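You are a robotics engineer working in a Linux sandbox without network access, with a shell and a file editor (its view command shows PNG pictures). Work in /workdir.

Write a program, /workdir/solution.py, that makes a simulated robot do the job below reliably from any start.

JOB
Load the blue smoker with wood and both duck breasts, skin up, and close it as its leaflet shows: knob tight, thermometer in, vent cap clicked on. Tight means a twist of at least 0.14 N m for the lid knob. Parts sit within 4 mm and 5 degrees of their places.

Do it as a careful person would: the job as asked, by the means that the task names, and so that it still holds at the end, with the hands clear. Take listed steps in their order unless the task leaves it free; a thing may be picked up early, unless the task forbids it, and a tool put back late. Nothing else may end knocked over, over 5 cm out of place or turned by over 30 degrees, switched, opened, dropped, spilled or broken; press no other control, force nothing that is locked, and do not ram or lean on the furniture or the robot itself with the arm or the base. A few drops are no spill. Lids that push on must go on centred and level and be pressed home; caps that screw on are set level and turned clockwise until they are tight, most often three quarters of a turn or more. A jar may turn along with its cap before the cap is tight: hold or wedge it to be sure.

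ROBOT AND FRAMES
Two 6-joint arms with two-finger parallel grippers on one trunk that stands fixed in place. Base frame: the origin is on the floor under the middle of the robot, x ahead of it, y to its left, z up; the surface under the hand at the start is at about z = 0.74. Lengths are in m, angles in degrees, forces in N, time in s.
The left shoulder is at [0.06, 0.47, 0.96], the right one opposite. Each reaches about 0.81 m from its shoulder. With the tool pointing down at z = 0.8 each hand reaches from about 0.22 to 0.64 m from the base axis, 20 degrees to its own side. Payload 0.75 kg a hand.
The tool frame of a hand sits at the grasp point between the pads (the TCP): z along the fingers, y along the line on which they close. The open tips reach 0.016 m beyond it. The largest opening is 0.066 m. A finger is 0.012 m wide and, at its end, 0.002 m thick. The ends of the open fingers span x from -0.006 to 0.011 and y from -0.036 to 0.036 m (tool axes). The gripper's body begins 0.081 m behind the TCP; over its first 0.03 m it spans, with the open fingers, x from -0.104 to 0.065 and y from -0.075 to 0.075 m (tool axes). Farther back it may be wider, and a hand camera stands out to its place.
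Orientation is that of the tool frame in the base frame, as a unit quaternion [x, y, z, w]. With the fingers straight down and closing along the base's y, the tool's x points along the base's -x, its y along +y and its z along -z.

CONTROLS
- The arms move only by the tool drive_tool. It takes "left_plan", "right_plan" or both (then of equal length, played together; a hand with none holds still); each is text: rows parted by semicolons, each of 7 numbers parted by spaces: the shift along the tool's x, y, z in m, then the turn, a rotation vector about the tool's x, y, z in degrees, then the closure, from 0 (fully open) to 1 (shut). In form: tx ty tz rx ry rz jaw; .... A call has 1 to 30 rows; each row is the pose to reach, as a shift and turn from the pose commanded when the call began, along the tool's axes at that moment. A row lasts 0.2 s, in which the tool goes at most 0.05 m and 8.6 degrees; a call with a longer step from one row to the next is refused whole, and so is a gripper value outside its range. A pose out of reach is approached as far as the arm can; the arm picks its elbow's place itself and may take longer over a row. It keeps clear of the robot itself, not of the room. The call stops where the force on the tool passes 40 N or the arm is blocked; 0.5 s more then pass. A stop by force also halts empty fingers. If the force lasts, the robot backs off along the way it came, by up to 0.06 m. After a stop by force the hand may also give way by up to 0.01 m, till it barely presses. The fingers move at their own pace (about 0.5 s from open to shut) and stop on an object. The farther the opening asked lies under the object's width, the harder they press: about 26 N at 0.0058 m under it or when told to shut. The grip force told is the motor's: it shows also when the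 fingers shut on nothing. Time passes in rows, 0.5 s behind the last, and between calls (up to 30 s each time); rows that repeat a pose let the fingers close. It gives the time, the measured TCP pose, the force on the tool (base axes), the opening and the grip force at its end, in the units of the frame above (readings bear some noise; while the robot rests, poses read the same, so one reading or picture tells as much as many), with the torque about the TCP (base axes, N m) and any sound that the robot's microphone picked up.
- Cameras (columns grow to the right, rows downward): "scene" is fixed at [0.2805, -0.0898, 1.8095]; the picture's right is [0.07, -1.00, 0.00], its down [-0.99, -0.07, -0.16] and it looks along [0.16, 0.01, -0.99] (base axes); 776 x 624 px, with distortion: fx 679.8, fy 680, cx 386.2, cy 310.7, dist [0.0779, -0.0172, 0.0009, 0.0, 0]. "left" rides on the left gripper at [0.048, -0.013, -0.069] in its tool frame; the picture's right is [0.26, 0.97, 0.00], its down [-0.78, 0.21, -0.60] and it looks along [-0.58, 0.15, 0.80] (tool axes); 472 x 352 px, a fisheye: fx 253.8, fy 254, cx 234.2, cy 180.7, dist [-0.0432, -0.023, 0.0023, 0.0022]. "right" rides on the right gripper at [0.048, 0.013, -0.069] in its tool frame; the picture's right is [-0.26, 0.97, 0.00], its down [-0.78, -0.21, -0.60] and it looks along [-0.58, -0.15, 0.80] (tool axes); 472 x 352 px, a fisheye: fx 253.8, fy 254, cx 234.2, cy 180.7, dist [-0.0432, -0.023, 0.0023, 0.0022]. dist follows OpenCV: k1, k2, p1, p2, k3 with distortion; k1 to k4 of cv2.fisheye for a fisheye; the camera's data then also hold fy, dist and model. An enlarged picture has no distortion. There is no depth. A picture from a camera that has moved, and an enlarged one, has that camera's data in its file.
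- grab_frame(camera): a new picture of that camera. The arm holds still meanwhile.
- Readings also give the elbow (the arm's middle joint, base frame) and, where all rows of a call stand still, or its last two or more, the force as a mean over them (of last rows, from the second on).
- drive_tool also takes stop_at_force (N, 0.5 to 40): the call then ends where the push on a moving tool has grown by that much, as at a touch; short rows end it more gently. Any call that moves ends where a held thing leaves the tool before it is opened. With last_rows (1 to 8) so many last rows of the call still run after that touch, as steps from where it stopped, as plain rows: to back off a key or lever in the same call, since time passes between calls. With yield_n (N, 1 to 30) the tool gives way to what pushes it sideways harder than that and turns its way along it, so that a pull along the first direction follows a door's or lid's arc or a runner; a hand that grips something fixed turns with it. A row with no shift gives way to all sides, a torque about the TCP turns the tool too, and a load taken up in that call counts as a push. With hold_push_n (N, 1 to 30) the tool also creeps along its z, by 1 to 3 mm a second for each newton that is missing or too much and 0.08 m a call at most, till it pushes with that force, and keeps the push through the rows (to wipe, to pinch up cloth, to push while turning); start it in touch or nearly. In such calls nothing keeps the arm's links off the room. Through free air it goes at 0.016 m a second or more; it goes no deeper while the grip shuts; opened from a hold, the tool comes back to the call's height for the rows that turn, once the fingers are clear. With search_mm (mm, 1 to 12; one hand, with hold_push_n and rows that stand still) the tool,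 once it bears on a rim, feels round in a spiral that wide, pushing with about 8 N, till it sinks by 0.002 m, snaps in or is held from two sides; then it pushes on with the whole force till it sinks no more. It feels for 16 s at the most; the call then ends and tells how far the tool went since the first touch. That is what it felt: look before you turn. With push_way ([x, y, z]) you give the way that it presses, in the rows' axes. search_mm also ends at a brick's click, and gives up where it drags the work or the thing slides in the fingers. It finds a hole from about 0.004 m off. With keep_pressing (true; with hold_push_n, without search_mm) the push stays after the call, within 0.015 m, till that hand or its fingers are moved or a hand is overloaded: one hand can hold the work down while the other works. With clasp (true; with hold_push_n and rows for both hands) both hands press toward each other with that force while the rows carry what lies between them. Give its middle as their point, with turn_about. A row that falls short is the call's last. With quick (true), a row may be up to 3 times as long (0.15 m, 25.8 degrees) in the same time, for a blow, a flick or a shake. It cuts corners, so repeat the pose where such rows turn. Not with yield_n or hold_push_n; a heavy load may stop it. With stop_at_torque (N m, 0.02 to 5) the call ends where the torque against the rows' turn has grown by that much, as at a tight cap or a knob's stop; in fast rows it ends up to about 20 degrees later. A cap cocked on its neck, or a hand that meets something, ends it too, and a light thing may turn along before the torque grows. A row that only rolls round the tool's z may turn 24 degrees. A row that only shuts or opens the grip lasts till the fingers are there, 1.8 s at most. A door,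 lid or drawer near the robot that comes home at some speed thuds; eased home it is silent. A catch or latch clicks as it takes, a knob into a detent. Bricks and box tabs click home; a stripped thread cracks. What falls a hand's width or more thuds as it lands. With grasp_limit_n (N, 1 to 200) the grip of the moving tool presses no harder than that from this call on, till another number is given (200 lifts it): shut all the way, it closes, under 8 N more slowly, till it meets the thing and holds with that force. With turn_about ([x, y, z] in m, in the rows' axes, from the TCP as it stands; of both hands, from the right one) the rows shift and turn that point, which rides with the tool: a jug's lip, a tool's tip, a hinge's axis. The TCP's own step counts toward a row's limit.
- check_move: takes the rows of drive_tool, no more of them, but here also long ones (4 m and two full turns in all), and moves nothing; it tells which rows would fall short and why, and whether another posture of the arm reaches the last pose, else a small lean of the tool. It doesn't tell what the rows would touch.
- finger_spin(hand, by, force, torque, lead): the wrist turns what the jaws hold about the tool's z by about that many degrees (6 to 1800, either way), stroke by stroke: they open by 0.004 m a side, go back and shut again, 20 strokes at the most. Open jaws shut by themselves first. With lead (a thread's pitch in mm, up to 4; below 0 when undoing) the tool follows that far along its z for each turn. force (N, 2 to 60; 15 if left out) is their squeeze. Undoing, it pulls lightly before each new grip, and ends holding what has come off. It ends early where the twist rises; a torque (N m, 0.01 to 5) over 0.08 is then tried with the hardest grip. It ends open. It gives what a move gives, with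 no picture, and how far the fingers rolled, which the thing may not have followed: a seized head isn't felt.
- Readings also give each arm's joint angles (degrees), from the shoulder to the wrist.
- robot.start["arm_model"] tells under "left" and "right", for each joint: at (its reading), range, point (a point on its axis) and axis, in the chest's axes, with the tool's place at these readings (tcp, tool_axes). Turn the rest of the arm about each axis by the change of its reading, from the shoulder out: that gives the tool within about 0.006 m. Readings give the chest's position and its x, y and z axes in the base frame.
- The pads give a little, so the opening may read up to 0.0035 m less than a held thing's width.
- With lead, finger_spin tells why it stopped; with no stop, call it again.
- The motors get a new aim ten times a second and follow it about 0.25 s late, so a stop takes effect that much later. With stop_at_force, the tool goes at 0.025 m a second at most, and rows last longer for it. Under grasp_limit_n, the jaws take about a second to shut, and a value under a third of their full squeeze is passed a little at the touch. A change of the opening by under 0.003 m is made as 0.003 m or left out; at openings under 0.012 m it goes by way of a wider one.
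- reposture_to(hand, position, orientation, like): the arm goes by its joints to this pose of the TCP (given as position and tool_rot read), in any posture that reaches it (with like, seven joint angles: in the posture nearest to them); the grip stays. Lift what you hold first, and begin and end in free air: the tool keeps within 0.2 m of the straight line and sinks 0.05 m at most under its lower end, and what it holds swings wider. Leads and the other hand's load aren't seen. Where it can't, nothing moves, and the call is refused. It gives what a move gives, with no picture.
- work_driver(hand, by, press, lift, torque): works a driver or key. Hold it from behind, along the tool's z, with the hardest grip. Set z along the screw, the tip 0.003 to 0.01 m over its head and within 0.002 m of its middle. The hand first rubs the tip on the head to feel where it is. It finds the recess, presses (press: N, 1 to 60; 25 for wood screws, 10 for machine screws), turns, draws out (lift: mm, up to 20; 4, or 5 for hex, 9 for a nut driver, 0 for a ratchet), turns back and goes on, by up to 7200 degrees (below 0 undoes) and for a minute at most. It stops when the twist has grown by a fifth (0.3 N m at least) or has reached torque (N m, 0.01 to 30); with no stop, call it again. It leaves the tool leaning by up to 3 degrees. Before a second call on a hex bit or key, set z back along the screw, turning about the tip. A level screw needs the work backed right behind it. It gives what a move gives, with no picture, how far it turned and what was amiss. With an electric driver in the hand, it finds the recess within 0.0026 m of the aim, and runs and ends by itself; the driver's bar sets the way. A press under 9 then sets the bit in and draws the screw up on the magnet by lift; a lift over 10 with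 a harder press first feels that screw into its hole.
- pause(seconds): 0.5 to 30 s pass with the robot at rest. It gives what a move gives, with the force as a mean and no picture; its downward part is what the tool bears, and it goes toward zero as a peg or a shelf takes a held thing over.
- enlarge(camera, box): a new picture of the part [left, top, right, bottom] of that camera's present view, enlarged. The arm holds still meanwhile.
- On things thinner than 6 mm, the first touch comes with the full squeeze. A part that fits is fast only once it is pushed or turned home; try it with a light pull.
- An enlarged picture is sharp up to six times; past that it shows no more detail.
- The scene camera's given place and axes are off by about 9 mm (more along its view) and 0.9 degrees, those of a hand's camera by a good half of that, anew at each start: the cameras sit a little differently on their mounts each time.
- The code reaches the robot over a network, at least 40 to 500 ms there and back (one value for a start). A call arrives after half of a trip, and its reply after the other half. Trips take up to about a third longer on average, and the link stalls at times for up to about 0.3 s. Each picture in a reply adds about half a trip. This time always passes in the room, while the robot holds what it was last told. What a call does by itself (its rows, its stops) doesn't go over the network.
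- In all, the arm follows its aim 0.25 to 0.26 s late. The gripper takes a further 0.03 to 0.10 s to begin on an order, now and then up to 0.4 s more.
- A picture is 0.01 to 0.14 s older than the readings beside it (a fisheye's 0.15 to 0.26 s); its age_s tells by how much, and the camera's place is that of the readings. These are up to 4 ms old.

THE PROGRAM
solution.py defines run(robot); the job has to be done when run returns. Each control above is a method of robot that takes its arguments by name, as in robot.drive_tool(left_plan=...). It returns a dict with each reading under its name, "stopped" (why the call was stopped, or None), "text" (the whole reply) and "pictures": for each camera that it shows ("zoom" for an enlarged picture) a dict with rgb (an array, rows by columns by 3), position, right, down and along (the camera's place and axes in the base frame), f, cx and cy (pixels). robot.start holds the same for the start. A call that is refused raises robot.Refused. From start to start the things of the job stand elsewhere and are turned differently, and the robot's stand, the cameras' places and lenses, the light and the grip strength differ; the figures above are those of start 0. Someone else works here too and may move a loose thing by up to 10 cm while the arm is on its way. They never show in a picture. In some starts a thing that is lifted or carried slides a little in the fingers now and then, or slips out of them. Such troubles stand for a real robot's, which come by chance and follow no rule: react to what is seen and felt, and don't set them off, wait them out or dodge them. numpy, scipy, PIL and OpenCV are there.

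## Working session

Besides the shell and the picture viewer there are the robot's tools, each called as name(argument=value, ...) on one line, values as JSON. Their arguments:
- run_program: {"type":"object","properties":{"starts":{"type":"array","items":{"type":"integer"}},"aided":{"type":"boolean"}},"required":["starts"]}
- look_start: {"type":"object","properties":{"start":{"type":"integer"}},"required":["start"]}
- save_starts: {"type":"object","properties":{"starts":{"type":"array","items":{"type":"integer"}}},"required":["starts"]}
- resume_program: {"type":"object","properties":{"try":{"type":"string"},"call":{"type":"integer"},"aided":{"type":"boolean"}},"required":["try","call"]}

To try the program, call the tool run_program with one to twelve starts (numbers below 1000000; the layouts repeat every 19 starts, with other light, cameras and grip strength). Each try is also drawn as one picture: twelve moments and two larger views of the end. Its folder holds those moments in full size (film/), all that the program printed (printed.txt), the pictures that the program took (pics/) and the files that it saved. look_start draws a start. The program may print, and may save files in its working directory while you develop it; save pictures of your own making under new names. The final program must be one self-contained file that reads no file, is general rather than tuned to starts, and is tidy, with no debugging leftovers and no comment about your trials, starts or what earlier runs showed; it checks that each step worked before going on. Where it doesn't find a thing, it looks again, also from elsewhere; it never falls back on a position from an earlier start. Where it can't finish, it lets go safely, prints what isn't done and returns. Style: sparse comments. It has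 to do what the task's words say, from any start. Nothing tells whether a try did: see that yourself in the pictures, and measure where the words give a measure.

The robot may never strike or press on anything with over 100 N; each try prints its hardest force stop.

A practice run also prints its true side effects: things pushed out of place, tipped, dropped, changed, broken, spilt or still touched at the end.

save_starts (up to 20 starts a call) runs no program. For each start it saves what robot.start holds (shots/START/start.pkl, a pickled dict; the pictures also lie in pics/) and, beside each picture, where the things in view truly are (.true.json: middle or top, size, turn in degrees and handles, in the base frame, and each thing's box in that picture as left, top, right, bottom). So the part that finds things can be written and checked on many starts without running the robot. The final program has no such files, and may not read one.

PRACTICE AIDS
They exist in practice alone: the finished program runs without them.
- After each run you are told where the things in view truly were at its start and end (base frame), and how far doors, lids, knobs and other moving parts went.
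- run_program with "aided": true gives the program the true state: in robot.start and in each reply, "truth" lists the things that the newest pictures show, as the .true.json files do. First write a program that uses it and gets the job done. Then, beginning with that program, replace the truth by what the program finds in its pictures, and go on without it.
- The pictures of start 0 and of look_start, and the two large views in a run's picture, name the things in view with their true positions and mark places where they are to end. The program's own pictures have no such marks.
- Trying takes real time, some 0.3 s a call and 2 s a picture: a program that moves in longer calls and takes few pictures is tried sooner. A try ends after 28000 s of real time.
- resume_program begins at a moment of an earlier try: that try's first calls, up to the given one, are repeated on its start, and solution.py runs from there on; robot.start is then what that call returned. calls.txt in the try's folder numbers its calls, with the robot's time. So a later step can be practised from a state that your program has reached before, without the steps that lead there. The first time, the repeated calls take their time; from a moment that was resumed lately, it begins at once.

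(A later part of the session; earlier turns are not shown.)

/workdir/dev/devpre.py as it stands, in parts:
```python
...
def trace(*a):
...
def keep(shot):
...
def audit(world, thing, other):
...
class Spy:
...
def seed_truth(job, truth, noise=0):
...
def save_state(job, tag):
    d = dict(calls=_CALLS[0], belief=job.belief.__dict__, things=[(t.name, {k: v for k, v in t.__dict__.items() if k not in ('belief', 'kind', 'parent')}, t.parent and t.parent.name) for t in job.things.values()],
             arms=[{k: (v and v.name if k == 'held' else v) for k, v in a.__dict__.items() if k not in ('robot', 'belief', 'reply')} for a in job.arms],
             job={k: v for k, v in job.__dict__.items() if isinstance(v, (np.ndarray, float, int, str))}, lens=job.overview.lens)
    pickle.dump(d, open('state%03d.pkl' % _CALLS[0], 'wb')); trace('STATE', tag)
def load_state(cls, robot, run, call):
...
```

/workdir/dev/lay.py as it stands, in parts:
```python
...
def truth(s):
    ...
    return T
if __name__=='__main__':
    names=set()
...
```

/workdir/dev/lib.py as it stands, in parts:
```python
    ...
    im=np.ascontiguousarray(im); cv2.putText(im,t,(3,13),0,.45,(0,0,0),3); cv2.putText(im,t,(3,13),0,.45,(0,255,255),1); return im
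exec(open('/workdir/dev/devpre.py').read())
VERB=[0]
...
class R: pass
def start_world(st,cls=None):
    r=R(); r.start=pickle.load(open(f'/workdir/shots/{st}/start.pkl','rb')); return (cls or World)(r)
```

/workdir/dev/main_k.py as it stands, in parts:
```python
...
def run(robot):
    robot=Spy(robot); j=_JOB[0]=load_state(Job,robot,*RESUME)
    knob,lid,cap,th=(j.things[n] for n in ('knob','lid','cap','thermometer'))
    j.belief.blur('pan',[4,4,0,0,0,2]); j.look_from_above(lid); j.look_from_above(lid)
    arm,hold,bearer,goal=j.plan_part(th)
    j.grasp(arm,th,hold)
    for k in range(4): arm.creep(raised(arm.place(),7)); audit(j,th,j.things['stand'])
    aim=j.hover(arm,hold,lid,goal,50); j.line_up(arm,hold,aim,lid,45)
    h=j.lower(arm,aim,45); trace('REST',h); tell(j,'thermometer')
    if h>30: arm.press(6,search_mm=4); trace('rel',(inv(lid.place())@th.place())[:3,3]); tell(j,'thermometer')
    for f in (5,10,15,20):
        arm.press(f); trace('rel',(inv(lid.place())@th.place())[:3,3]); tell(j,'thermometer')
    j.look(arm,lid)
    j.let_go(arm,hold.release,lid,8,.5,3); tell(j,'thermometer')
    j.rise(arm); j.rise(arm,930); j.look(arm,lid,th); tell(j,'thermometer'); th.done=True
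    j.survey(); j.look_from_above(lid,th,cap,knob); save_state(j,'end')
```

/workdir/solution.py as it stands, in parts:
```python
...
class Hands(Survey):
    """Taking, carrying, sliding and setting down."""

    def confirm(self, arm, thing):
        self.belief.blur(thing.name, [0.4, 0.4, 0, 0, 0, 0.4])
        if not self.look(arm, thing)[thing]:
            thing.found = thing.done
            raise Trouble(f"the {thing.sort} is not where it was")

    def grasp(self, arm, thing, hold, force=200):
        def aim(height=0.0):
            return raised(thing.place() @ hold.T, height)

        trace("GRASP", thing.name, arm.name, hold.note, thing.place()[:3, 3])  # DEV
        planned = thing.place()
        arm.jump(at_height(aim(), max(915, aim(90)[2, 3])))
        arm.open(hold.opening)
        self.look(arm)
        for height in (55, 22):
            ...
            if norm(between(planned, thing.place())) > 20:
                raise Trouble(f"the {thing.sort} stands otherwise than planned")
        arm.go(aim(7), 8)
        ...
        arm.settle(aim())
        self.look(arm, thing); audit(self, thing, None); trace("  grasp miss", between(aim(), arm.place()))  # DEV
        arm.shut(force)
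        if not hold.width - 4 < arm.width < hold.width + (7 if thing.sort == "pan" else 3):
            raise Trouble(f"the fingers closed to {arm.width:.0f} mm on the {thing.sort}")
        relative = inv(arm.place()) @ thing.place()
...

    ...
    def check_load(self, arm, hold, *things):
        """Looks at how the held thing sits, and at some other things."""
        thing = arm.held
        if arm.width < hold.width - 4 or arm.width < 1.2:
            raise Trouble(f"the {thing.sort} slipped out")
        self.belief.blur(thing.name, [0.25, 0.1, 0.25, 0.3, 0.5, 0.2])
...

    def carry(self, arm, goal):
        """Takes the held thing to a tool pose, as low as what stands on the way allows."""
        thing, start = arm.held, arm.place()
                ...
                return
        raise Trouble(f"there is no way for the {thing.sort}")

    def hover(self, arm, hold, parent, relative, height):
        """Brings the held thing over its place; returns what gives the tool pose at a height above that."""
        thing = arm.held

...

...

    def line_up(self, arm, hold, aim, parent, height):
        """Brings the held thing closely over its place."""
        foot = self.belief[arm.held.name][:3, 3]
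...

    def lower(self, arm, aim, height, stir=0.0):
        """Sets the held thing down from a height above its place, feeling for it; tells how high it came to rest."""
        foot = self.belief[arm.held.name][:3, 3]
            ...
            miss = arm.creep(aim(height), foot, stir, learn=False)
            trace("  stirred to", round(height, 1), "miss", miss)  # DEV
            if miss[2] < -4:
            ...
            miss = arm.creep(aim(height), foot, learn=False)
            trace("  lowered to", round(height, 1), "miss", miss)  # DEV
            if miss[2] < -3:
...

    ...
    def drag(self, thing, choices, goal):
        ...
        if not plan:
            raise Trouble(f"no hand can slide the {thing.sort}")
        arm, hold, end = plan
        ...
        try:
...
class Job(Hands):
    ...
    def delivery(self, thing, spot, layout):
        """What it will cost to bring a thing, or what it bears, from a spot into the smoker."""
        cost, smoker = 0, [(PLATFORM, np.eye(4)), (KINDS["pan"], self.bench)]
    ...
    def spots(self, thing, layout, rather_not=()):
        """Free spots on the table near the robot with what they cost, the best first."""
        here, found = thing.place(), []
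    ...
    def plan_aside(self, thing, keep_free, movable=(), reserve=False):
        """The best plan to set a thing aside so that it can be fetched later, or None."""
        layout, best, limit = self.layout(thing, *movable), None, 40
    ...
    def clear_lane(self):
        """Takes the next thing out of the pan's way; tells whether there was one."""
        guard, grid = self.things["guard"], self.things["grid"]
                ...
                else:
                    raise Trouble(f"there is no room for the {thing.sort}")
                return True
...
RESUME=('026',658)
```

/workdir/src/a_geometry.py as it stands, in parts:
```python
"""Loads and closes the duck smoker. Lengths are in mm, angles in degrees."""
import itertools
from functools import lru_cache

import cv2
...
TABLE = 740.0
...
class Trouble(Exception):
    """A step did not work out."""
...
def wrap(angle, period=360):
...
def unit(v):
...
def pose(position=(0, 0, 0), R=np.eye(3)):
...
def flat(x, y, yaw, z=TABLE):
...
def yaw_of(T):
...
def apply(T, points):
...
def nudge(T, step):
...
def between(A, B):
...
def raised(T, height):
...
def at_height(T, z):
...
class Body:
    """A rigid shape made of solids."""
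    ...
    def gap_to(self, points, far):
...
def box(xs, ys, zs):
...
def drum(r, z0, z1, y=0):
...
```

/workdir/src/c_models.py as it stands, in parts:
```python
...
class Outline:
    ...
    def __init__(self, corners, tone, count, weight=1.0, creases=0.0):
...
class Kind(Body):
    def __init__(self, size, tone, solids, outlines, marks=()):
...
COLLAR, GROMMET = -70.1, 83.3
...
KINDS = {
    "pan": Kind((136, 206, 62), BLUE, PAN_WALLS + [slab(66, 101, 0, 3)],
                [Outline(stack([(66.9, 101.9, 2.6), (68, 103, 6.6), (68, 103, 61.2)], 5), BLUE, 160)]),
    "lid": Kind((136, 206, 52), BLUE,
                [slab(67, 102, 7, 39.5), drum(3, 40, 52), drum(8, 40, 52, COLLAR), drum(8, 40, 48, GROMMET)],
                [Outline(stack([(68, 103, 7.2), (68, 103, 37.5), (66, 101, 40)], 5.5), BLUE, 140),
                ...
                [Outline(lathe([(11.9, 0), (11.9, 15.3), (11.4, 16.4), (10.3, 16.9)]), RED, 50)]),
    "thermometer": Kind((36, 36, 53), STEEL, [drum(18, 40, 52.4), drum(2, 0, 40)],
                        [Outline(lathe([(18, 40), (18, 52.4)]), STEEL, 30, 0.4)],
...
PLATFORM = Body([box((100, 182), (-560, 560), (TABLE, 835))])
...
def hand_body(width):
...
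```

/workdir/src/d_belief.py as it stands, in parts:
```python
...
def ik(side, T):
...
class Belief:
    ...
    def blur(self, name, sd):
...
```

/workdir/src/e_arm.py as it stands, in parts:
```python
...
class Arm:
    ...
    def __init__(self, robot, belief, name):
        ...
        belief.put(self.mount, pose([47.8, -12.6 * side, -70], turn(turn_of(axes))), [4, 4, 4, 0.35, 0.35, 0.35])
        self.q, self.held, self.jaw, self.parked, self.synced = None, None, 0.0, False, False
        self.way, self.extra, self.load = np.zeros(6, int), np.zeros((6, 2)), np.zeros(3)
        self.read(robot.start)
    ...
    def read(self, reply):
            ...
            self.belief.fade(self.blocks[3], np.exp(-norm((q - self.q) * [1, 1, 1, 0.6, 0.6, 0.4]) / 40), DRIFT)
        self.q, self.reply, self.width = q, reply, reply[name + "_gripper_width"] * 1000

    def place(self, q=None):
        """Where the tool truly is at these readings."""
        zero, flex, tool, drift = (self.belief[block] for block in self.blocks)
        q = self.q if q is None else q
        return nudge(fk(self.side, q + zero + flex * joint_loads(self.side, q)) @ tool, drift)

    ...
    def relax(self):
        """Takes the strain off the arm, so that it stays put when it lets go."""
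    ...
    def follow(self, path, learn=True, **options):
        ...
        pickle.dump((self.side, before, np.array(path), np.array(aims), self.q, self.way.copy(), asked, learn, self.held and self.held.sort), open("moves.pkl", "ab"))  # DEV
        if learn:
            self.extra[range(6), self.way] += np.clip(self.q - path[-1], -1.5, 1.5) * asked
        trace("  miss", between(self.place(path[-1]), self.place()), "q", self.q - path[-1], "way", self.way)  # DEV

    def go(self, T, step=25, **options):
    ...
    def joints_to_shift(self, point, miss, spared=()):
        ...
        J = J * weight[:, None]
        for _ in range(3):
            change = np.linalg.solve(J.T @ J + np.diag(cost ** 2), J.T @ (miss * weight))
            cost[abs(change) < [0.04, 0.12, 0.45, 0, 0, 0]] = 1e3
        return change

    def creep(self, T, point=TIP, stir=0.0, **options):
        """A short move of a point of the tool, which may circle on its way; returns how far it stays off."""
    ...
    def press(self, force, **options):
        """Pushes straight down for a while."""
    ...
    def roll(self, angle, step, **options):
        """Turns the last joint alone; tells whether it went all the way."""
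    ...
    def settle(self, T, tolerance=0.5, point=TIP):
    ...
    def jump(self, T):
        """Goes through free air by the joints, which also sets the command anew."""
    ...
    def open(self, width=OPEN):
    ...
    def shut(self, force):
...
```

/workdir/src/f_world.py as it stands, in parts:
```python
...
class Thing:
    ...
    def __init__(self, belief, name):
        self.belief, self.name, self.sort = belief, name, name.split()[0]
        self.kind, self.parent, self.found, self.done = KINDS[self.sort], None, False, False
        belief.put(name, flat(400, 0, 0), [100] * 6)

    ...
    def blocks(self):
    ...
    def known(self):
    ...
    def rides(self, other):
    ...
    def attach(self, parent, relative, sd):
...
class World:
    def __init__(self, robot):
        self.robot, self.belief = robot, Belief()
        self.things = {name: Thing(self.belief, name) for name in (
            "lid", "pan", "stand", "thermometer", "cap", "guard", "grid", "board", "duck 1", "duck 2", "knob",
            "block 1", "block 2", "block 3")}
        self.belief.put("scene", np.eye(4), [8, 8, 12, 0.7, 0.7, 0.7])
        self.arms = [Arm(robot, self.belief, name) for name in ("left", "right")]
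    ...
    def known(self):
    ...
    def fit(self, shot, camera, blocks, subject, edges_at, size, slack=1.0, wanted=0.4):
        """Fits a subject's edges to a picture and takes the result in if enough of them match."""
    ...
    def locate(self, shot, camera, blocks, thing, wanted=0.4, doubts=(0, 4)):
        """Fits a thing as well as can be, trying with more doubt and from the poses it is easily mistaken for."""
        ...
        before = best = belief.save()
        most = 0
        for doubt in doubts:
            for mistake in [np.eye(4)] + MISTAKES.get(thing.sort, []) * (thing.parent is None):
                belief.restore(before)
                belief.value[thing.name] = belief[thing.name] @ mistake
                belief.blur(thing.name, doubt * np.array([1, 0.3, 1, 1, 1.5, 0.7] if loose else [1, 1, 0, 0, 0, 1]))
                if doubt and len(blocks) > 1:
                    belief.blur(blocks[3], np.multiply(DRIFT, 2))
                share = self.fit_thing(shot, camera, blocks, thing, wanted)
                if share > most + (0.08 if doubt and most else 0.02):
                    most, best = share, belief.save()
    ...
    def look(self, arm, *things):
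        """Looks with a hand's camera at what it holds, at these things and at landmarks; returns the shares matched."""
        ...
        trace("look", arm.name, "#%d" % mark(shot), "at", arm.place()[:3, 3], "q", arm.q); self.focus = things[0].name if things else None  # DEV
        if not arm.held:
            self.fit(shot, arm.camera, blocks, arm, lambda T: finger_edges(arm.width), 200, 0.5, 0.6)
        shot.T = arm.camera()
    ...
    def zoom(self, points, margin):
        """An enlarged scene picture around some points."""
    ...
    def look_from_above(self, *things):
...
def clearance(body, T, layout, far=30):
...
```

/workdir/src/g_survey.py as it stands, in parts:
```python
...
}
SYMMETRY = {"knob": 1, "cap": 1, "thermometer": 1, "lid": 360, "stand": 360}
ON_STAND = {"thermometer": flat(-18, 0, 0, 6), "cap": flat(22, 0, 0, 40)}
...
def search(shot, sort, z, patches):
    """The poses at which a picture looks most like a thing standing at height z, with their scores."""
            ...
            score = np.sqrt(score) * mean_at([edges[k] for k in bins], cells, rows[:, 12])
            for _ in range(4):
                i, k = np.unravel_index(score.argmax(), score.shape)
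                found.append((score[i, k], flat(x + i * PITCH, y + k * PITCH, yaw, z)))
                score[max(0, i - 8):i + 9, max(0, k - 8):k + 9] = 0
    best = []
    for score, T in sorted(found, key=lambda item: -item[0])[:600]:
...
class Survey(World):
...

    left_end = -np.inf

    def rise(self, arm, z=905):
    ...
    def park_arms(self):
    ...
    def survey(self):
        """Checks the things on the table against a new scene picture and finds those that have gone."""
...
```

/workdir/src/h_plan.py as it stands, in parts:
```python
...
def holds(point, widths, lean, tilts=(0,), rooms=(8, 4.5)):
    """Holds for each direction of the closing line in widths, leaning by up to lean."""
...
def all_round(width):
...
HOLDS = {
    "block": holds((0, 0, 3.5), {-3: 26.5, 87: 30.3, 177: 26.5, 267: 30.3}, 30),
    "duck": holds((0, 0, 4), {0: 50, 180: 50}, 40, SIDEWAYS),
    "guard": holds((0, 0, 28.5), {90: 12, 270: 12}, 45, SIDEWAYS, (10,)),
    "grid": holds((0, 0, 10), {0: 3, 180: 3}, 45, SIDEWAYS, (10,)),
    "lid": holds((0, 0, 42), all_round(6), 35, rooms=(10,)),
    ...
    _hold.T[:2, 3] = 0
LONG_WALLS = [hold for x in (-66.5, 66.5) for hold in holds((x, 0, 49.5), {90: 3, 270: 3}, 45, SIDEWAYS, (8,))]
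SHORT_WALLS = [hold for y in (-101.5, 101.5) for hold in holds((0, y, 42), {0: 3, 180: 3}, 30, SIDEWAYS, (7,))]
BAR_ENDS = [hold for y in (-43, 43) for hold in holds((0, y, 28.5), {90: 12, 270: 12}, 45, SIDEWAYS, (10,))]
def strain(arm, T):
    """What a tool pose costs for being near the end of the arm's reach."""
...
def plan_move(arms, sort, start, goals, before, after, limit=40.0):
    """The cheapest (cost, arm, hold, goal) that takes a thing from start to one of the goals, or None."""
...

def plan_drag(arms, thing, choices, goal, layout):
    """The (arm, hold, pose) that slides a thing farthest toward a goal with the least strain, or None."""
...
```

```bash
cd /workdir; cp -r src /tmp/src_ctx4_a; python3 - <<'E'
def sub(p,a,b):
    s=open(p).read(); assert s.count(a)==1,(p,a,s.count(a)); open(p,'w').write(s.replace(a,b))
# arm
p='src/e_arm.py'
sub(p,"""        if learn:
            self.extra[range(6), self.way] += np.clip(self.q - path[-1], -1.5, 1.5) * asked
""","""        if learn and self.synced:
            self.extra[range(6), self.way] += np.clip(self.q - path[-1], -1.5, 1.5) * asked
        elif learn:
            self.aim = self.aim + (self.q - path[-1]) * asked
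""")
sub(p,"""        self.q, self.held, self.jaw, self.parked, self.synced = None, None, 0.0, False, False
""","""        self.q, self.held, self.hold, self.jaw, self.parked, self.synced = None, None, None, 0.0, False, False
        self.clicked = False
""")
sub(p,"""        self.q, self.reply, self.width = q, reply, reply[name + "_gripper_width"] * 1000
""","""        self.q, self.reply, self.width = q, reply, reply[name + "_gripper_width"] * 1000
        self.clicked |= bool(re.search("heard:.*(snap|click)", reply.get("text", "")))

    def twist(self):
        \"\"\"The torque that resists a clockwise turn, in N m.\"\"\"
        return -self.place()[:3, 2] @ self.reply[self.name + "_torque"]
""")
sub('src/a_geometry.py',"import itertools\n","import itertools\nimport re\n")
# world
p='src/f_world.py'
sub(p,"""        self.kind, self.parent, self.found, self.done = KINDS[self.sort], None, False, False
""","""        self.kind, self.parent, self.found = KINDS[self.sort], None, False
        self.slot, self.origin, self.tries = None, None, 0
""")
sub(p,"""        most = 0
        for doubt in doubts:""","""        most = 0
        scale = np.array([1, 0.08, 1, 0.12, 1.5, 0.12] if loose else [1, 1, 0, 0, 0, 1])
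        for doubt in doubts:""")
sub(p,"belief.blur(thing.name, doubt * np.array([1, 0.3, 1, 1, 1.5, 0.7] if loose else [1, 1, 0, 0, 0, 1]))\n                if doubt and len(blocks) > 1:","belief.blur(thing.name, doubt * scale)\n                if doubt and not loose and len(blocks) > 1:")
sub(p,"if share > most + (0.08 if doubt and most else 0.02):","if share > (max(most + 0.15, 0.6) if doubt and loose else most + (0.08 if doubt and most else 0.02)):")
sub(p,"        if not arm.held:\n            self.fit(shot, arm.camera","        if not arm.held and arm.width > 8:\n            self.fit(shot, arm.camera")
sub('src/c_models.py','[drum(18, 40, 52.4), drum(2, 0, 40)]','[drum(18, 40, 52.4), drum(2, 0, 40)]')
# survey
p='src/g_survey.py'
sub(p,"""        for _ in range(3):
            try:
                if arm.place()[2, 3] < z - 8:
                    arm.go(at_height(arm.place(), z), 20)
                return
""","""        for _ in range(4):
            try:
                if arm.place()[2, 3] < z - 8:
                    arm.go(at_height(arm.place(), z), 20)
""")
# plan
p='src/h_plan.py'
sub(p,"""LONG_WALLS =""","""CAP_TOP = holds((0, 0, 17), all_round(0), 0, rooms=(17,))
LONG_WALLS =""")
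sub(p,"""def plan_drag(""","""def plan_touch(arms, thing, choices, layout):
    \"\"\"The best (arm, hold) for working on a thing where it is.\"\"\"
    def cost(option):
        arm, hold = option
        T = thing.place() @ hold.T
        return hold.cost + strain(arm, T) + (8 - clearance(hand_body(round(hold.opening)), T, layout, 8)) ** 2 / 10

    best = min(itertools.product(arms, choices), key=cost)
    if cost(best) == np.inf:
        raise Trouble(f"no hand reaches the {thing.sort}")
    return best


def plan_drag(""")
E
cat > src/i_hands.py <<'E'


# ---------------------------------------------------------------- handling

MASSES = {"pan": 1.2, "guard": 0.2, "grid": 0.1, "stand": 0.1}
GRIPS = {"duck": 5, "cap": 3}  # N; anything else takes the full grip
DEPTHS = {"grid": 15.5, "lid": 7, "knob": 8, "cap": 10.5, "thermometer": 34}  # from the first touch to the seat


class Hands(Survey):
    """Taking, carrying, sliding and setting down."""

    def confirm(self, arm, thing):
        self.belief.blur(thing.name, [0.4, 0.4, 0, 0, 0, 0.4])
        if not self.look(arm, thing)[thing]:
            raise Trouble(f"the {thing.sort} is not where it was")

    def approach(self, arm, thing, hold):
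        """Brings the open hand over a thing; returns what gives the tool pose at a height above the hold."""
        def aim(height=0.0):
            return raised(thing.place() @ hold.T, height)

        trace("GRASP", thing.name, arm.name, hold.note, thing.place()[:3, 3])  # DEV
        planned, arm.hold = thing.place(), hold
        arm.jump(at_height(aim(), max(915, aim(90)[2, 3])))
        arm.open(hold.opening)
        self.look(arm)
        for height in (55, 22):
            arm.go(aim(height))
            self.confirm(arm, thing)
            if norm(between(planned, thing.place())[:3 if thing.sort in ROUND else 6]) > 20:
                raise Trouble(f"the {thing.sort} stands otherwise than planned")
        return aim

    def enclose(self, arm, thing, hold):
        aim = self.approach(arm, thing, hold)
        arm.go(aim(7), 8)
        arm.settle(aim(7), 1.0)
        arm.creep(aim())
        arm.settle(aim())
        self.look(arm, thing); audit(self, thing, None); trace("  grasp miss", between(aim(), arm.place()))  # DEV

    def grip(self, arm, thing):
        arm.shut(GRIPS.get(thing.sort, 200))
        if not max(1.2, arm.hold.width - 4) < arm.width < arm.hold.width + (7 if thing.sort == "pan" else 3):
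            raise Trouble(f"the fingers closed to {arm.width:.0f} mm on the {thing.sort}")

    def grasp(self, arm, thing, hold):
        self.enclose(arm, thing, hold)
        self.grip(arm, thing)
        thing.origin = thing.parent, self.belief[thing.name]
        relative = inv(arm.place()) @ thing.place()
        relative[1, 3] -= apply(relative, hold.point)[1]
        thing.attach(arm, relative, [1.2, 0.6, 1.2, 1.5, 2, 1.5])
        arm.held = thing

    def let_go(self, arm, parent, z, shift=2.0, spin=2.0):
        thing = arm.held
        thing.rest(parent, z, shift, spin)
        arm.held = None
        arm.relax()
        arm.open(arm.hold.release)
        arm.go(raised(arm.place(), 50), 12)
        self.look(arm, thing)
        audit(self, thing, thing.parent)  # DEV

    def check_load(self, arm, *things):
        """Looks at how the held thing sits, and at some other things."""
        thing = arm.held
        if arm.width < max(1.2, arm.hold.width - 4):
            raise Trouble(f"the {thing.sort} slipped out")
        self.belief.blur(thing.name, [0.25, 0.1, 0.25, 0.3, 0.5, 0.2])
        shares = self.look(arm, *things)
        if things and thing.kind.size.max() > 100:
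            audit(self, thing, things[0])  # DEV
            shares[thing] += self.look_from_above(thing)[thing]
        for other, share in shares.items():
            if not share:
                raise Trouble(f"the {other.sort} is not seen from the hand")

    def carry(self, arm, goal):
        """Takes the held thing to a tool pose, as low as what stands on the way allows."""
        thing, start = arm.held, arm.place()
        layout, hand = self.layout(thing), hand_body(round(arm.width))
        for z in max(start[2, 3], goal[2, 3]) + np.arange(0, 150, 12):
            path = arm.path(at_height(start, z), at_height(goal, z))
            tools = [arm.place(q) for q in path or []]
            if path and all(clearance(thing.kind, T @ self.belief[thing.name], layout, 14) >= 14
                            and clearance(hand, T, layout, 14) >= 14 for T in tools):
                if z > start[2, 3] + 2:
                    arm.go(at_height(start, z), 15)
                arm.go(at_height(goal, z), 20)
                if z > goal[2, 3] + 2:
                    arm.go(goal, 12)
                return
        raise Trouble(f"there is no way for the {thing.sort}")

    def hover(self, arm, parent, relative, height):
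        """Brings the held thing over its place; returns what gives the tool pose at a height above that."""
        thing = arm.held

        def aim(above=0.0):
            goal = parent.place() @ relative if parent else relative
            return raised(goal @ inv(self.belief[thing.name]), above)

        arm.go(raised(arm.place(), 22), 8)
        self.check_load(arm)
        self.carry(arm, aim(height))
        if parent:
            self.belief.blur(parent.blocks[-1], [0.7, 0.7, 0, 0, 0, 0.3])
        for _ in range(3):
            self.check_load(arm, *[parent] * bool(parent))
            audit(self, thing, parent)  # DEV
            miss = between(arm.place(), aim(height))
            if norm(miss[:2]) < 2.5 and norm(miss[3:]) < 1.5:
                break
            arm.go(aim(height), 8)
        return aim

    def line_up(self, arm, aim, parent, height):
        """Brings the held thing closely over its place."""
        foot = self.belief[arm.held.name][:3, 3]
        arm.go(aim(height), 10)
        for _ in range(3):
            arm.settle(aim(height), point=foot)
            self.check_load(arm, parent)
            audit(self, arm.held, parent)  # DEV
            if norm(between(arm.place() @ pose(foot), aim(height) @ pose(foot))[[0, 1, 5]]) < 0.9:
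                break

    def lower(self, arm, aim, height, stir=0.0):
        """Sets the held thing down from a height above its place, feeling for it; tells how high it came to rest."""
        foot = self.belief[arm.held.name][:3, 3]
        if stir:
            arm.creep(aim(height - 3), foot, learn=False)
            height -= 11
            miss = arm.creep(aim(height), foot, stir, learn=False)
            trace("  stirred to", round(height, 1), "miss", miss)  # DEV
            if miss[2] < -4:
                return height - miss[2]
        for height in np.linspace(height, -2.5, int(height / 6) + 3)[1:]:
            miss = arm.creep(aim(height), foot, learn=False)
            trace("  lowered to", round(height, 1), "miss", miss)  # DEV
            if miss[2] < -3:
                break
        return height - miss[2]

    def seat(self, arm, aim, parent):
        """Lowers the held thing into its seat, feeling for the way in."""
        sort = arm.held.sort
        depth, peg = DEPTHS.get(sort, 0), sort in ("knob", "thermometer")
        gap = depth + 4.5 + peg if depth else 7
        for stir in (2, 3.5, 4.5):
            self.line_up(arm, aim, parent, gap)
            rest = self.lower(arm, aim, gap, stir * (depth > 0 and not peg))
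            trace("REST", sort, rest)  # DEV
            if peg and rest > 3:
                arm.press(6, **{"search_mm": 4} if rest > depth - 5 - depth / 10 else {})
                rest = (arm.place() - aim())[2, 3]
                trace("REST after search", rest)  # DEV
            self.check_load(arm, parent); audit(self, arm.held, parent)  # DEV
            if rest < 3 + depth / 12:
                return
        raise Trouble(f"the {sort} does not go into its seat")

    def put(self, arm, parent, goal):
        """Carries the held thing to a pose on the table or on another thing and lets it go there."""
        if parent:
            top = max(parent.kind.size[2] + 15 - goal[2, 3], 20)
            self.seat(arm, self.hover(arm, parent, goal, top), parent)
        else:
            aim = self.hover(arm, None, goal, 22)
            arm.go(aim(7), 10)
            self.lower(arm, aim, 7)
        self.let_go(arm, parent, goal[2, 3])

    def set_aside(self, thing, plan):
        _, arm, hold, goal = plan
        self.grasp(arm, thing, hold)
        self.put(arm, None, goal)

    def drag(self, thing, choices, goal):
        plan = plan_drag(self.arms, thing, choices, goal, self.layout(thing))
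        if not plan:
            raise Trouble(f"no hand can slide the {thing.sort}")
        arm, hold, end = plan
        self.grasp(arm, thing, hold)
        aim = end @ inv(self.belief[thing.name])
        arm.load = unit(arm.place()[:3, 3] - aim[:3, 3]) * 10 * MASSES[thing.sort]
        with suppress(Trouble):
            way = between(arm.place(), aim)
            if norm(way[:2]) > 40:
                arm.go(nudge(aim, -way * 25 / norm(way[:2])), 10)
            arm.go(aim, 6)
        self.let_go(arm, None, TABLE, 5, 4)

    def free_hand(self, arm):
        """Puts back what a hand still holds, or else lowers it where it is, and opens the fingers."""
        thing = arm.held
        if thing:
            with suppress(Trouble):
                self.grip(arm, thing)
                self.put(arm, *thing.origin)
        if arm.held:
            with suppress(Trouble):
                while arm.width > max(1.2, arm.hold.width - 4) and arm.creep(raised(arm.place(), -8), learn=False)[2] > -5:
                    pass
            thing.rest(None, TABLE, 5, 5)
            thing.found, arm.held = False, None
        if arm.jaw == 1:
            arm.open(max(arm.width + 7, arm.hold.release))
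E
cat > src/k_job.py <<'E'


# ---------------------------------------------------------------- making room

# The leaflet's steps: the sort of part, what bears it, and its place along and above that.
SLOTS = [("block", "pan", 56, 3.3), ("block", "pan", 0, 3.3), ("block", "pan", -56, 3.3), ("guard", "pan", 0, 3.3),
         ("grid", "pan", 0, 46.5), ("duck", "pan", 46.6, 49.5), ("duck", "pan", -46.6, 49.5), ("lid", "pan", 0, 55),
         ("knob", "lid", 0, 44), ("cap", "lid", COLLAR, 41.5), ("thermometer", "lid", GROMMET, 14)]
TURNS = {"block": (0, 180), "guard": (0, 180), "grid": (0, 180), "knob": range(0, 360, 45), "cap": range(0, 360, 45)}


def seats(slot):
    sort, _, y, z = slot
    return [flat(0, y, yaw, z) for yaw in TURNS.get(sort, (0,))]


class Bench(Hands):
    """The pan is too heavy to lift and too far off to load, so it is slid nearer through a cleared lane."""

    def choose_bench(self):
        pan = self.things["pan"].place()
        board, grid = (apply(thing.place(), thing.kind.wire)[:, 1] for thing in map(self.things.get, ("board", "grid")))
        x, start = pan[:2, 3]
        y = min(np.clip(grid.max() + 86, 0, 25), board.min() - 84)
        if y - 45 < start < y + 7 and start > -130:
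            y = start
        self.bench = flat(305, y, -90)
        self.lane = (Body([box((x - 112, x + 112), (min(y - 80, start), max(y + 76, start)), (TABLE, TABLE + 62)),
                           box((182, x + 1), (y - 80, y + 76), (TABLE, TABLE + 62))]), np.eye(4))

    def delivery(self, thing, spot, layout):
        """What it will cost to bring a thing, or what it bears, from a spot into the smoker."""
        cost, smoker = 0, [(PLATFORM, np.eye(4)), (KINDS["pan"], self.bench)]
        for part in self.things.values():
            slots = [slot for slot in SLOTS if slot[0] == part.sort]
            if slots and part.rides(thing):
                base = raised(self.bench, 55 * (slots[0][1] == "lid"))
                plan = plan_move(self.arms, part.sort, spot @ inv(thing.place()) @ part.place(),
                                 [base @ goal for goal in seats(slots[0])[:3]], layout + smoker, smoker)
                cost += plan[0] if plan else np.inf
        return cost

    def spots(self, thing, layout, rather_not=()):
        """Free spots on the table near the robot with what they cost, the best first."""
        here, found = thing.place(), []
        yaws = {"guard": (0, -90, 90, 180), "stand": (-90,), "grid": (-90, 90)}.get(thing.sort, (yaw_of(here),))
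        for x, y, yaw in itertools.product(range(215, 440, 15), range(-500, 460, 15), yaws):
            spot = flat(x, y, yaw)
            outline = apply(spot, thing.kind.wire)
            cost = norm((spot - here)[:2, 3]) / 100 + abs(wrap(yaw - yaw_of(here))) / 90
            if outline[:, 0].min() > 200 and self.is_bare(outline):
                gap = min(body.gap_to(apply(inv(T), outline), 40) for body, T in layout)
                if gap > 12:
                    cost += sum(3 * (body.gap_to(apply(inv(T), outline), 40) < 22) for body, T in rather_not)
                    found.append((cost + ((40 - gap) / 14) ** 2, spot))
        return sorted(found, key=lambda item: item[0])

    def plan_aside(self, thing, keep_free, movable=(), reserve=False):
        """The best plan to set a thing aside so that it can be fetched later, or None."""
        layout, best, limit = self.layout(thing, *movable), None, 40
        loose = [(other.kind, other.place()) for other in movable
                 if clearance(other.kind, other.place(), keep_free) > 12]
        for cost, spot in self.spots(thing, layout + keep_free, loose):
            if cost >= limit:
                break
            if clearance(thing.kind, spot, layout + keep_free) < 12:
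                continue
            plan = plan_move(self.arms, thing.sort, None if reserve else thing.place(), [spot], layout, layout,
                             limit - cost)
            if plan:
                cost += plan[0] + self.delivery(thing, spot, layout)
                if cost < limit:
                    best, limit = plan, cost - 1.5
        return best

    def clear_lane(self):
        """Takes the next thing out of the pan's way; tells whether there was one."""
        pan, guard, grid = (self.things[name] for name in ("pan", "guard", "grid"))
        small = [thing for thing in self.known() if thing.sort in ("stand", "block", "knob") and not thing.parent]
        in_lane = [thing for thing in small + [grid, guard] if not thing.parent
                   and clearance(thing.kind, thing.place(), [self.lane]) < (-3 if thing is grid else 10)]
        keep_free = [self.lane]
        if guard in in_lane:
            plan = self.plan_aside(guard, keep_free, small, True)
            if plan:
                keep_free.append((guard.kind, plan[3]))
        for thing in small + in_lane:
            if thing in in_lane or clearance(thing.kind, thing.place(), keep_free) < 10:
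                plan = self.plan_aside(thing, keep_free[:1] if thing is guard else keep_free)
                if thing is guard and thing.place()[0, 3] > 500 and (not plan or plan[0] > 9):
                    self.drag(thing, BAR_ENDS, nudge(thing.place(), np.r_[-130, np.zeros(5)]))
                elif plan:
                    self.set_aside(thing, plan)
                else:
                    raise Trouble(f"there is no room for the {thing.sort}")
                return True
        for thing in small:
            if self.delivery(thing, thing.place(), self.layout(thing, pan)) == np.inf:
                plan = self.plan_aside(thing, keep_free)
                if plan:
                    self.set_aside(thing, plan)
                    return True
        return False

    def fetch_pan(self):
        """Does the next step of bringing the pan to where the hands can load it; tells whether there was one."""
        pan = self.things["pan"]
        self.choose_bench()
        (x, y), goal = pan.place()[:2, 3], self.bench
        if x < goal[0, 3] + 20 and abs(y - goal[1, 3]) < 25:
            self.bench = pan.place()
            return False
        if not self.clear_lane():
            if abs(y - goal[1, 3]) > (7 if x > 450 else 20):
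                board = self.things["board"]
                nearest = apply(board.place(), board.kind.wire)[:, 0].max() + 118
                self.drag(pan, LONG_WALLS, flat(np.clip(nearest, x - 0.15 * abs(y - goal[1, 3]), x), goal[1, 3], -90))
            else:
                self.drag(pan, SHORT_WALLS, goal)
        return True


# ---------------------------------------------------------------- the job

class Job(Bench):
    tight = snapped = False
    latest = None

    def open_slots(self):
        return [slot for slot in SLOTS if all(thing.slot != slot for thing in self.things.values())]

    def load(self, slot):
        """Brings the part that is easiest to fetch into a slot, or first to where a hand can fetch it."""
        bearer = self.things[slot[1]]
        parts = [thing for thing in self.known() if thing.sort == slot[0] and not thing.slot]
        parts = [thing for thing in parts if thing.parent is bearer] or parts
        plans = [(plan_move(self.arms, thing.sort, thing.place(), [bearer.place() @ goal for goal in seats(slot)],
                            self.layout(thing), self.layout(thing)), thing) for thing in parts]
        plans = [(plan, thing) for plan, thing in plans if plan]
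        if not plans:
            for thing in parts:
                thing = self.things[thing.blocks[-1]] if thing.parent is not bearer else thing
                plan = self.plan_aside(thing, [])
                if plan:
                    return self.set_aside(thing, plan)
            raise Trouble(f"no hand can bring the {slot[0]}")
        (_, arm, hold, goal), thing = min(plans, key=lambda item: item[0][0])
        goal = inv(bearer.place()) @ goal
        self.grasp(arm, thing, hold)
        self.put(arm, bearer, goal)
        thing.slot, thing.tries, self.latest = slot, thing.tries + 1, thing.sort

    def inspect(self):
        """Measures the parts last put in; one that is off its place has to be put in again."""
        pan, lid = self.things["pan"], self.things["lid"]
        root = self.things[pan.blocks[-1]]
        parts = [thing for thing in self.known() if thing.sort == self.latest and thing.slot and thing is not root]
        shot = self.zoom(apply(root.place(), root.kind.wire), 25)
        self.belief.blur(root.name, [1.5, 1.5, 0, 0, 0, 0.7])
        self.locate(shot, self.scene_camera, ["scene"], lid if lid.slot else pan, 0.3)
        for thing in parts:
            self.belief.blur(thing.name, [2, 2, 0, 0, 0, 1.5])
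            seen = self.locate(shot, self.scene_camera, ["scene"], thing, 0.4)
            T = self.belief[thing.name]
            shift, spin = np.hypot(T[0, 3], T[1, 3] - thing.slot[2]), abs(wrap(yaw_of(T), 180)) * (thing.sort not in ROUND)
            trace("INSPECT", thing.name, round(seen, 2), T[:3, 3], round(shift, 1), round(spin, 1)); audit(self, thing, thing.parent)  # DEV
            if not seen or shift > min(3.6, 1.8 + 0.4 * thing.tries) or spin > min(4.5, 2.5 + 0.5 * thing.tries):
                print(f"The {thing.sort} is {shift:.1f} mm and {spin:.1f} degrees off its place.")
                thing.slot, thing.found = None, bool(seen)
        keep(shot)  # DEV
        if lid.slot and lid.parent:
            lid.rest(None, TABLE + lid.slot[3], 1, 0.5)
            pan.attach(lid, flat(0, 0, 0, -lid.slot[3]), [0.7, 0.7, 0.2, 0.1, 0.1, 0.4])

    def tighten(self):
        """Runs the knob down in long strokes, then turns it on in small steps until the twist is enough."""
        knob = self.things["knob"]
        knob.attach(knob.parent, flat(0, 0, 0, 42), [0.3, 0.3, 1.5, 0.2, 0.2, 1])
        arm, hold = plan_touch(self.arms, knob, HOLDS["knob"], self.layout(knob))
        self.enclose(arm, knob, hold)
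        for _ in range(9):
            arm.roll(-150 - arm.q[5], 20)
            self.grip(arm, knob)
            if not arm.roll(280, 10, stop_at_torque=0.1):
                trace("STROKE stop", arm.q[5], arm.twist())  # DEV
                for _ in range(15):
                    arm.roll(1.5, 2)
                    trace("  twist", round(arm.q[5], 1), round(arm.twist(), 2))  # DEV
                    if arm.twist() > 0.27:
                        self.tight = True
                        break
            arm.open(hold.opening)
            if self.tight:
                knob.rest(knob.parent, 40, 0.3, 1)
                return self.rise(arm, 930)
        raise Trouble("the knob does not get tight")

    def snap(self):
        """Presses the cap home with the shut fingers."""
        cap = self.things["cap"]
        arm, hold = plan_touch(self.arms, cap, CAP_TOP, self.layout(cap))
        aim = self.approach(arm, cap, hold)
        arm.shut(200)
        arm.go(aim(5), 8)
        arm.settle(aim(5))
        arm.creep(aim(), learn=False)
        arm.clicked = False
        for force in (10, 16, 23, 30):
            arm.press(force)
            self.snapped = arm.clicked
            if self.snapped:
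                cap.rest(cap.parent, 40, 0.3, 1)
                return self.rise(arm, 930)
        raise Trouble("the cap does not click on")

    def step(self):
        """Looks at the table and does what is next; tells whether there was anything to do."""
        self.survey()
        if self.latest:
            self.inspect()
        slots = self.open_slots()
        save_state(self, slots[:1])  # DEV
        if len(slots) == len(SLOTS) and self.fetch_pan():
            return True
        if self.things["knob"].slot and not self.tight:
            self.tighten()
        elif self.things["cap"].slot and not self.snapped:
            self.snap()
        elif slots:
            self.load(slots[0])
        else:
            return False
        return True

    def left_to_do(self):
        return ([f"put in the {slot[0]}" for slot in self.open_slots()]
                + ["tighten the knob"] * (not self.tight) + ["click the cap on"] * (not self.snapped))


def do_job(job):
    troubles = (Trouble, job.robot.Refused)
    failures = 0
    for _ in range(70):
        try:
            if not job.step():
                break
        except troubles as trouble:
            print(f"Setback: {trouble}.")
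            trace("!!!", trouble)  # DEV
            failures += 1
            for arm in job.arms:
                if arm.hold and not arm.parked:
                    arm.hold.cost += 1.5
                with suppress(*troubles):
                    job.free_hand(arm)
            if failures > 5:
                break
    with suppress(*troubles):
        job.park_arms()
    print("Not done: " + ", ".join(job.left_to_do()) + "." if job.left_to_do() else "The smoker is loaded and closed.")
E
python3 - <<'E'
def sub(p,a,b):
    s=open(p).read(); assert s.count(a)==1,(p,a,s.count(a)); open(p,'w').write(s.replace(a,b))
sub('src/a_geometry.py',"from functools import lru_cache\n","from contextlib import suppress\nfrom functools import lru_cache\n")
sub('src/g_survey.py','SYMMETRY = {"knob": 1, "cap": 1, "thermometer": 1, "lid": 360, "stand": 360}','ROUND = "knob", "cap", "thermometer"\nSYMMETRY = {"lid": 360, "stand": 360} | dict.fromkeys(ROUND, 1)')
sub('src/g_survey.py','''    left_end = -np.inf
''','''    def __init__(self, robot):
        super().__init__(robot)
        self.left_end, self.bare = -np.inf, None
        for name, T in ON_STAND.items():
            self.things[name].attach(self.things["stand"], T, [1, 1, 0.3, 0.5, 0.5, 2])
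''')
sub('dev/devpre.py',"if k not in ('belief', 'kind', 'parent')}","if k not in ('belief', 'kind', 'parent', 'origin')}")
sub('dev/devpre.py',"if k not in ('robot', 'belief', 'reply')}","if k not in ('robot', 'belief', 'reply', 'hold')}")
E
cat > dev/main_a.py <<'E'

def run(robot):
    robot=Spy(robot)
    j=_JOB[0]=load_state(Job,robot,*RESUME) if RESUME else Job(robot)
    do_job(j); trace('END real',round(time.time()-_T0),'cpu',round(time.process_time()))
E
cat > dev/dry.py <<'E'
# planner dry run on the 19 layouts
from lib import *
from lay import truth
class Dry(Job):
    def is_bare(s,o): return o[:,1].max()<s.edge-10 and not ((o[:,0]>405)&(o[:,1]<s.py-375)).any() and o[:,1].min()>s.ymin
    def set_aside(s,t,plan):
        c,arm,hold,goal=plan; s.out.append(f"{t.name}>{arm.name[0]}{hold.note[:3]}({goal[0,3]:.0f},{goal[1,3]:.0f},{yaw_of(goal):.0f})c{c:.0f}"); t.attach(None,goal,[1]*6)
    def drag(s,t,ch,goal):
        p=plan_drag(s.arms,t,ch,goal,s.layout(t))
        if not p: raise Trouble('drag '+t.name)
        arm,hold,end=p; s.out.append(f"drag {t.name} {arm.name[0]}{hold.note[:3]}({end[0,3]:.0f},{end[1,3]:.0f})"); t.attach(None,end,[1]*6)
    def grasp(s,arm,t,hold): s.g=t,hold
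    def put(s,arm,b,goal):
        t,hold=s.g; s.out.append(f"{t.name[:2]}:{arm.name[0]}{hold.note[1:3]}{ik(arm.side,t.place()@hold.T)[2]:.0f}/{ik(arm.side,b.place()@goal@hold.T)[2]:.0f}"); t.attach(b,goal,[1]*6)
def dry(st,shake=None):
    r=R(); r.start=pickle.load(open(f'/workdir/shots/{st}/start.pkl','rb')); j=Dry(r); seed_truth(j,truth(st)); j.out=[]; t0=time.time()
    j.edge=j.things['lid'].place()[1,3]+85; j.py=j.things['pan'].place()[1,3]; j.ymin=-300 if st==6 else -600
    if shake: shake(j)
    try:
        for _ in range(16):
            if not j.fetch_pan(): break
        else: raise Trouble('loop')
        for _ in range(16):
            if j.open_slots(): j.load(j.open_slots()[0])
    except Trouble as e: j.out.append('!!! '+str(e))
    print(st,'%.0fs'%(time.time()-t0),' '.join(j.out).replace(', ',','),flush=True)
if __name__=='__main__':
    for st in (map(int,sys.argv[1:]) if sys.argv[1:] else range(19)): dry(st)
E
cd dev; (python3 dry.py 0 1 2 3 4 5 6 7 8 9 > o1.txt 2>&1 &  python3 dry.py 10 11 12 13 14 15 16 17 18 > o2.txt 2>&1; wait); cat o1.txt o2.txt | sed 's/ bl:.*th:.*//'
```

```text
0 7s stand>r(0,0,0)(305,-275,-90)c0 block 1>r(267,0,0)(305,10,-79)c0 guard>r(270,-20,0)(335,-470,0)c1 drag pan r(90,35,0)(582,-124) drag pan r(180,0,0)(328,-124) drag pan r(0,0,0)(305,-124)
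1 13s stand>r(0,0,0)(380,-500,-90)c0 block 1>r(-3,15,0)(305,85,79)c2 guard>r(90,30,0)(305,-365,-90)c7 drag pan l(90,45,-6)(589,-31) drag pan r(90,35,0)(588,-50) drag pan r(0,-15,0)(329,-50) drag pan r(0,-5,0)(305,-50)
2 7s stand>r(0,0,0)(365,-185,-90)c0 block 1>r(87,0,0)(230,-215,99)c0 guard>r(90,40,0)(290,175,0)c4 drag pan l(90,45,-6)(587,-27) drag pan r(180,25,0)(352,-27) drag pan r(180,20,0)(305,-27)
3 9s stand>r(180,0,0)(305,-200,-90)c0 block 2>r(267,0,0)(230,-170,-69)c1 guard>r(90,30,0)(335,-485,180)c3 drag pan l(90,45,-6)(572,-31) drag pan r(180,25,3)(327,-31) drag pan r(0,-10,0)(305,-31)
4 21s stand>r(0,0,0)(425,-200,-90)c0 block 1>l(87,0,0)(335,85,-20)c0 block 2>r(177,15,0)(380,-425,-132)c2 block 3>r(-3,30,0)(320,-470,55)c5 guard>r(90,0,0)(305,-275,0)c0 drag pan l(90,45,-6)(597,-23) drag pan r(90,40,0)(593,-52) drag pan r(180,25,3)(329,-52) drag pan r(0,-5,0)(305,-52)
5 11s stand>l(0,15,0)(335,220,-90)c1 block 3>l(-3,0,0)(260,130,-24)c0 drag guard r(90,45,3)(482,-48) guard>r(270,-10,0)(305,-335,-90)c3 drag pan l(90,40,-3)(582,0) drag pan l(0,25,3)(351,0) drag pan l(0,25,0)(305,0)
6 10s stand>l(180,-10,0)(320,385,-90)c1 block 1>r(-3,0,0)(290,-140,80)c0 block 2>l(87,10,0)(245,370,125)c0 drag guard l(90,45,-3)(478,16) guard>l(270,-20,3)(275,220,180)c2 drag pan l(90,30,-3)(568,11) drag pan l(0,25,0)(349,11) drag pan l(0,20,0)(305,11)
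7 10s stand>r(0,-5,0)(380,-395,-90)c0 knob>r(60,0,0)(290,-155,-139)c0 block 1>r(-3,-10,0)(290,-380,112)c0 guard>r(90,35,0)(305,-260,-90)c5 drag pan l(90,45,-6)(580,-35) drag pan r(180,25,3)(328,-35) drag pan r(0,-10,0)(305,-35)
8 8s stand>r(0,0,0)(425,-275,-90)c0 block 1>r(177,0,0)(320,10,2)c0 block 2>r(-3,5,0)(260,-260,157)c0 block 3>r(87,5,0)(245,10,43)c0 guard>r(270,-15,0)(335,-455,0)c1 drag pan r(90,30,3)(575,-122) drag pan r(180,0,0)(327,-122) drag pan r(0,0,0)(305,-122)
9 11s stand>l(0,5,0)(260,220,-90)c0 knob>r(195,0,0)(245,-140,-60)c0 block 1>r(-3,0,0)(425,-140,140)c0 block 2>l(87,0,0)(275,130,137)c0 drag guard r(90,45,3)(452,-1) guard>r(90,30,0)(305,-275,-90)c3 drag pan l(90,30,-6)(568,1) drag pan l(0,25,0)(349,1) drag pan l(0,25,0)(305,1)
10 12s stand>l(0,0,0)(335,295,-90)c0 block 1>r(-3,20,0)(410,-125,74)c2 drag guard l(90,45,-3)(469,24) guard>r(90,30,0)(305,-335,-90)c7 drag pan l(90,40,3)(589,17) drag pan l(0,30,-3)(352,17) drag pan l(0,20,0)(305,17)
11 10s stand>r(0,-5,0)(260,-215,-90)c0 block 1>r(267,10,0)(395,-185,-174)c0 block 2>r(-3,0,0)(335,-185,-4)c0 guard>r(90,35,0)(275,160,0)c4 drag pan l(90,45,-6)(582,-33) drag pan r(90,35,0)(579,-52) drag pan r(0,-15,0)(328,-52) drag pan r(0,-5,0)(305,-52)
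12 13s stand>r(180,25,0)(335,-155,-90)c2 block 1>r(-3,0,0)(410,-125,169)c0 drag guard l(90,45,-3)(474,16) guard>l(270,-20,3)(260,265,180)c2 drag pan l(90,40,0)(580,0) drag pan l(0,25,3)(351,0) drag pan l(0,25,0)(305,0)
13 10s stand>l(0,0,0)(290,160,-90)c0 knob>r(45,0,0)(260,-140,-124)c0 drag guard l(90,45,-3)(459,12) guard>r(90,30,0)(305,-335,-90)c4 drag pan l(90,40,0)(580,0) drag pan r(180,25,-3)(351,0) drag pan l(0,25,0)(305,0)
14 11s stand>l(0,0,0)(260,190,-90)c0 knob>r(0,0,0)(275,-140,84)c0 block 2>r(87,10,0)(425,-125,-65)c0 drag guard l(90,45,-3)(455,6) guard>r(90,30,0)(305,-365,-90)c5 drag pan l(90,35,-3)(578,3) drag pan l(0,25,3)(351,3) drag pan l(0,25,0)(305,3)
15 10s stand>r(180,5,0)(425,-245,-90)c0 knob>r(0,0,0)(275,-200,-32)c0 block 2>r(267,5,0)(230,-260,-89)c0 guard>r(90,35,0)(335,-470,180)c5 drag pan l(90,45,-6)(585,-30) drag pan r(90,35,0)(580,-62) drag pan r(0,-15,0)(328,-62) drag pan r(0,-5,0)(305,-62)
16 17s stand>l(180,-10,0)(290,175,-90)c0 knob>l(0,0,0)(275,280,68)c0 block 1>r(-3,0,0)(425,-110,129)c0 block 2>r(-3,0,0)(275,-110,4)c0 drag guard l(90,45,-3)(470,13) guard>r(90,30,3)(305,-215,-90)c4 block 3>r(-3,0,0)(335,-110,99)c0 drag pan l(90,35,-3)(582,18) drag pan l(0,25,0)(351,18) drag pan l(0,20,0)(305,18)
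17 9s stand>r(180,5,0)(260,55,-90)c0 block 1>r(-3,0,0)(260,-230,10)c0 block 3>r(-3,0,0)(320,-230,41)c0 guard>r(90,25,3)(335,-470,0)c5 drag pan l(90,45,-6)(595,-12) drag pan r(90,40,3)(581,-101) drag pan r(180,5,0)(328,-101) drag pan r(0,0,0)(305,-101)
18 5s stand>r(180,0,0)(260,10,-90)c0 guard>r(270,-20,0)(305,-410,0)c1 drag pan r(90,35,0)(582,-144) drag pan r(180,0,0)(328,-144) drag pan r(0,0,0)(305,-144)
```

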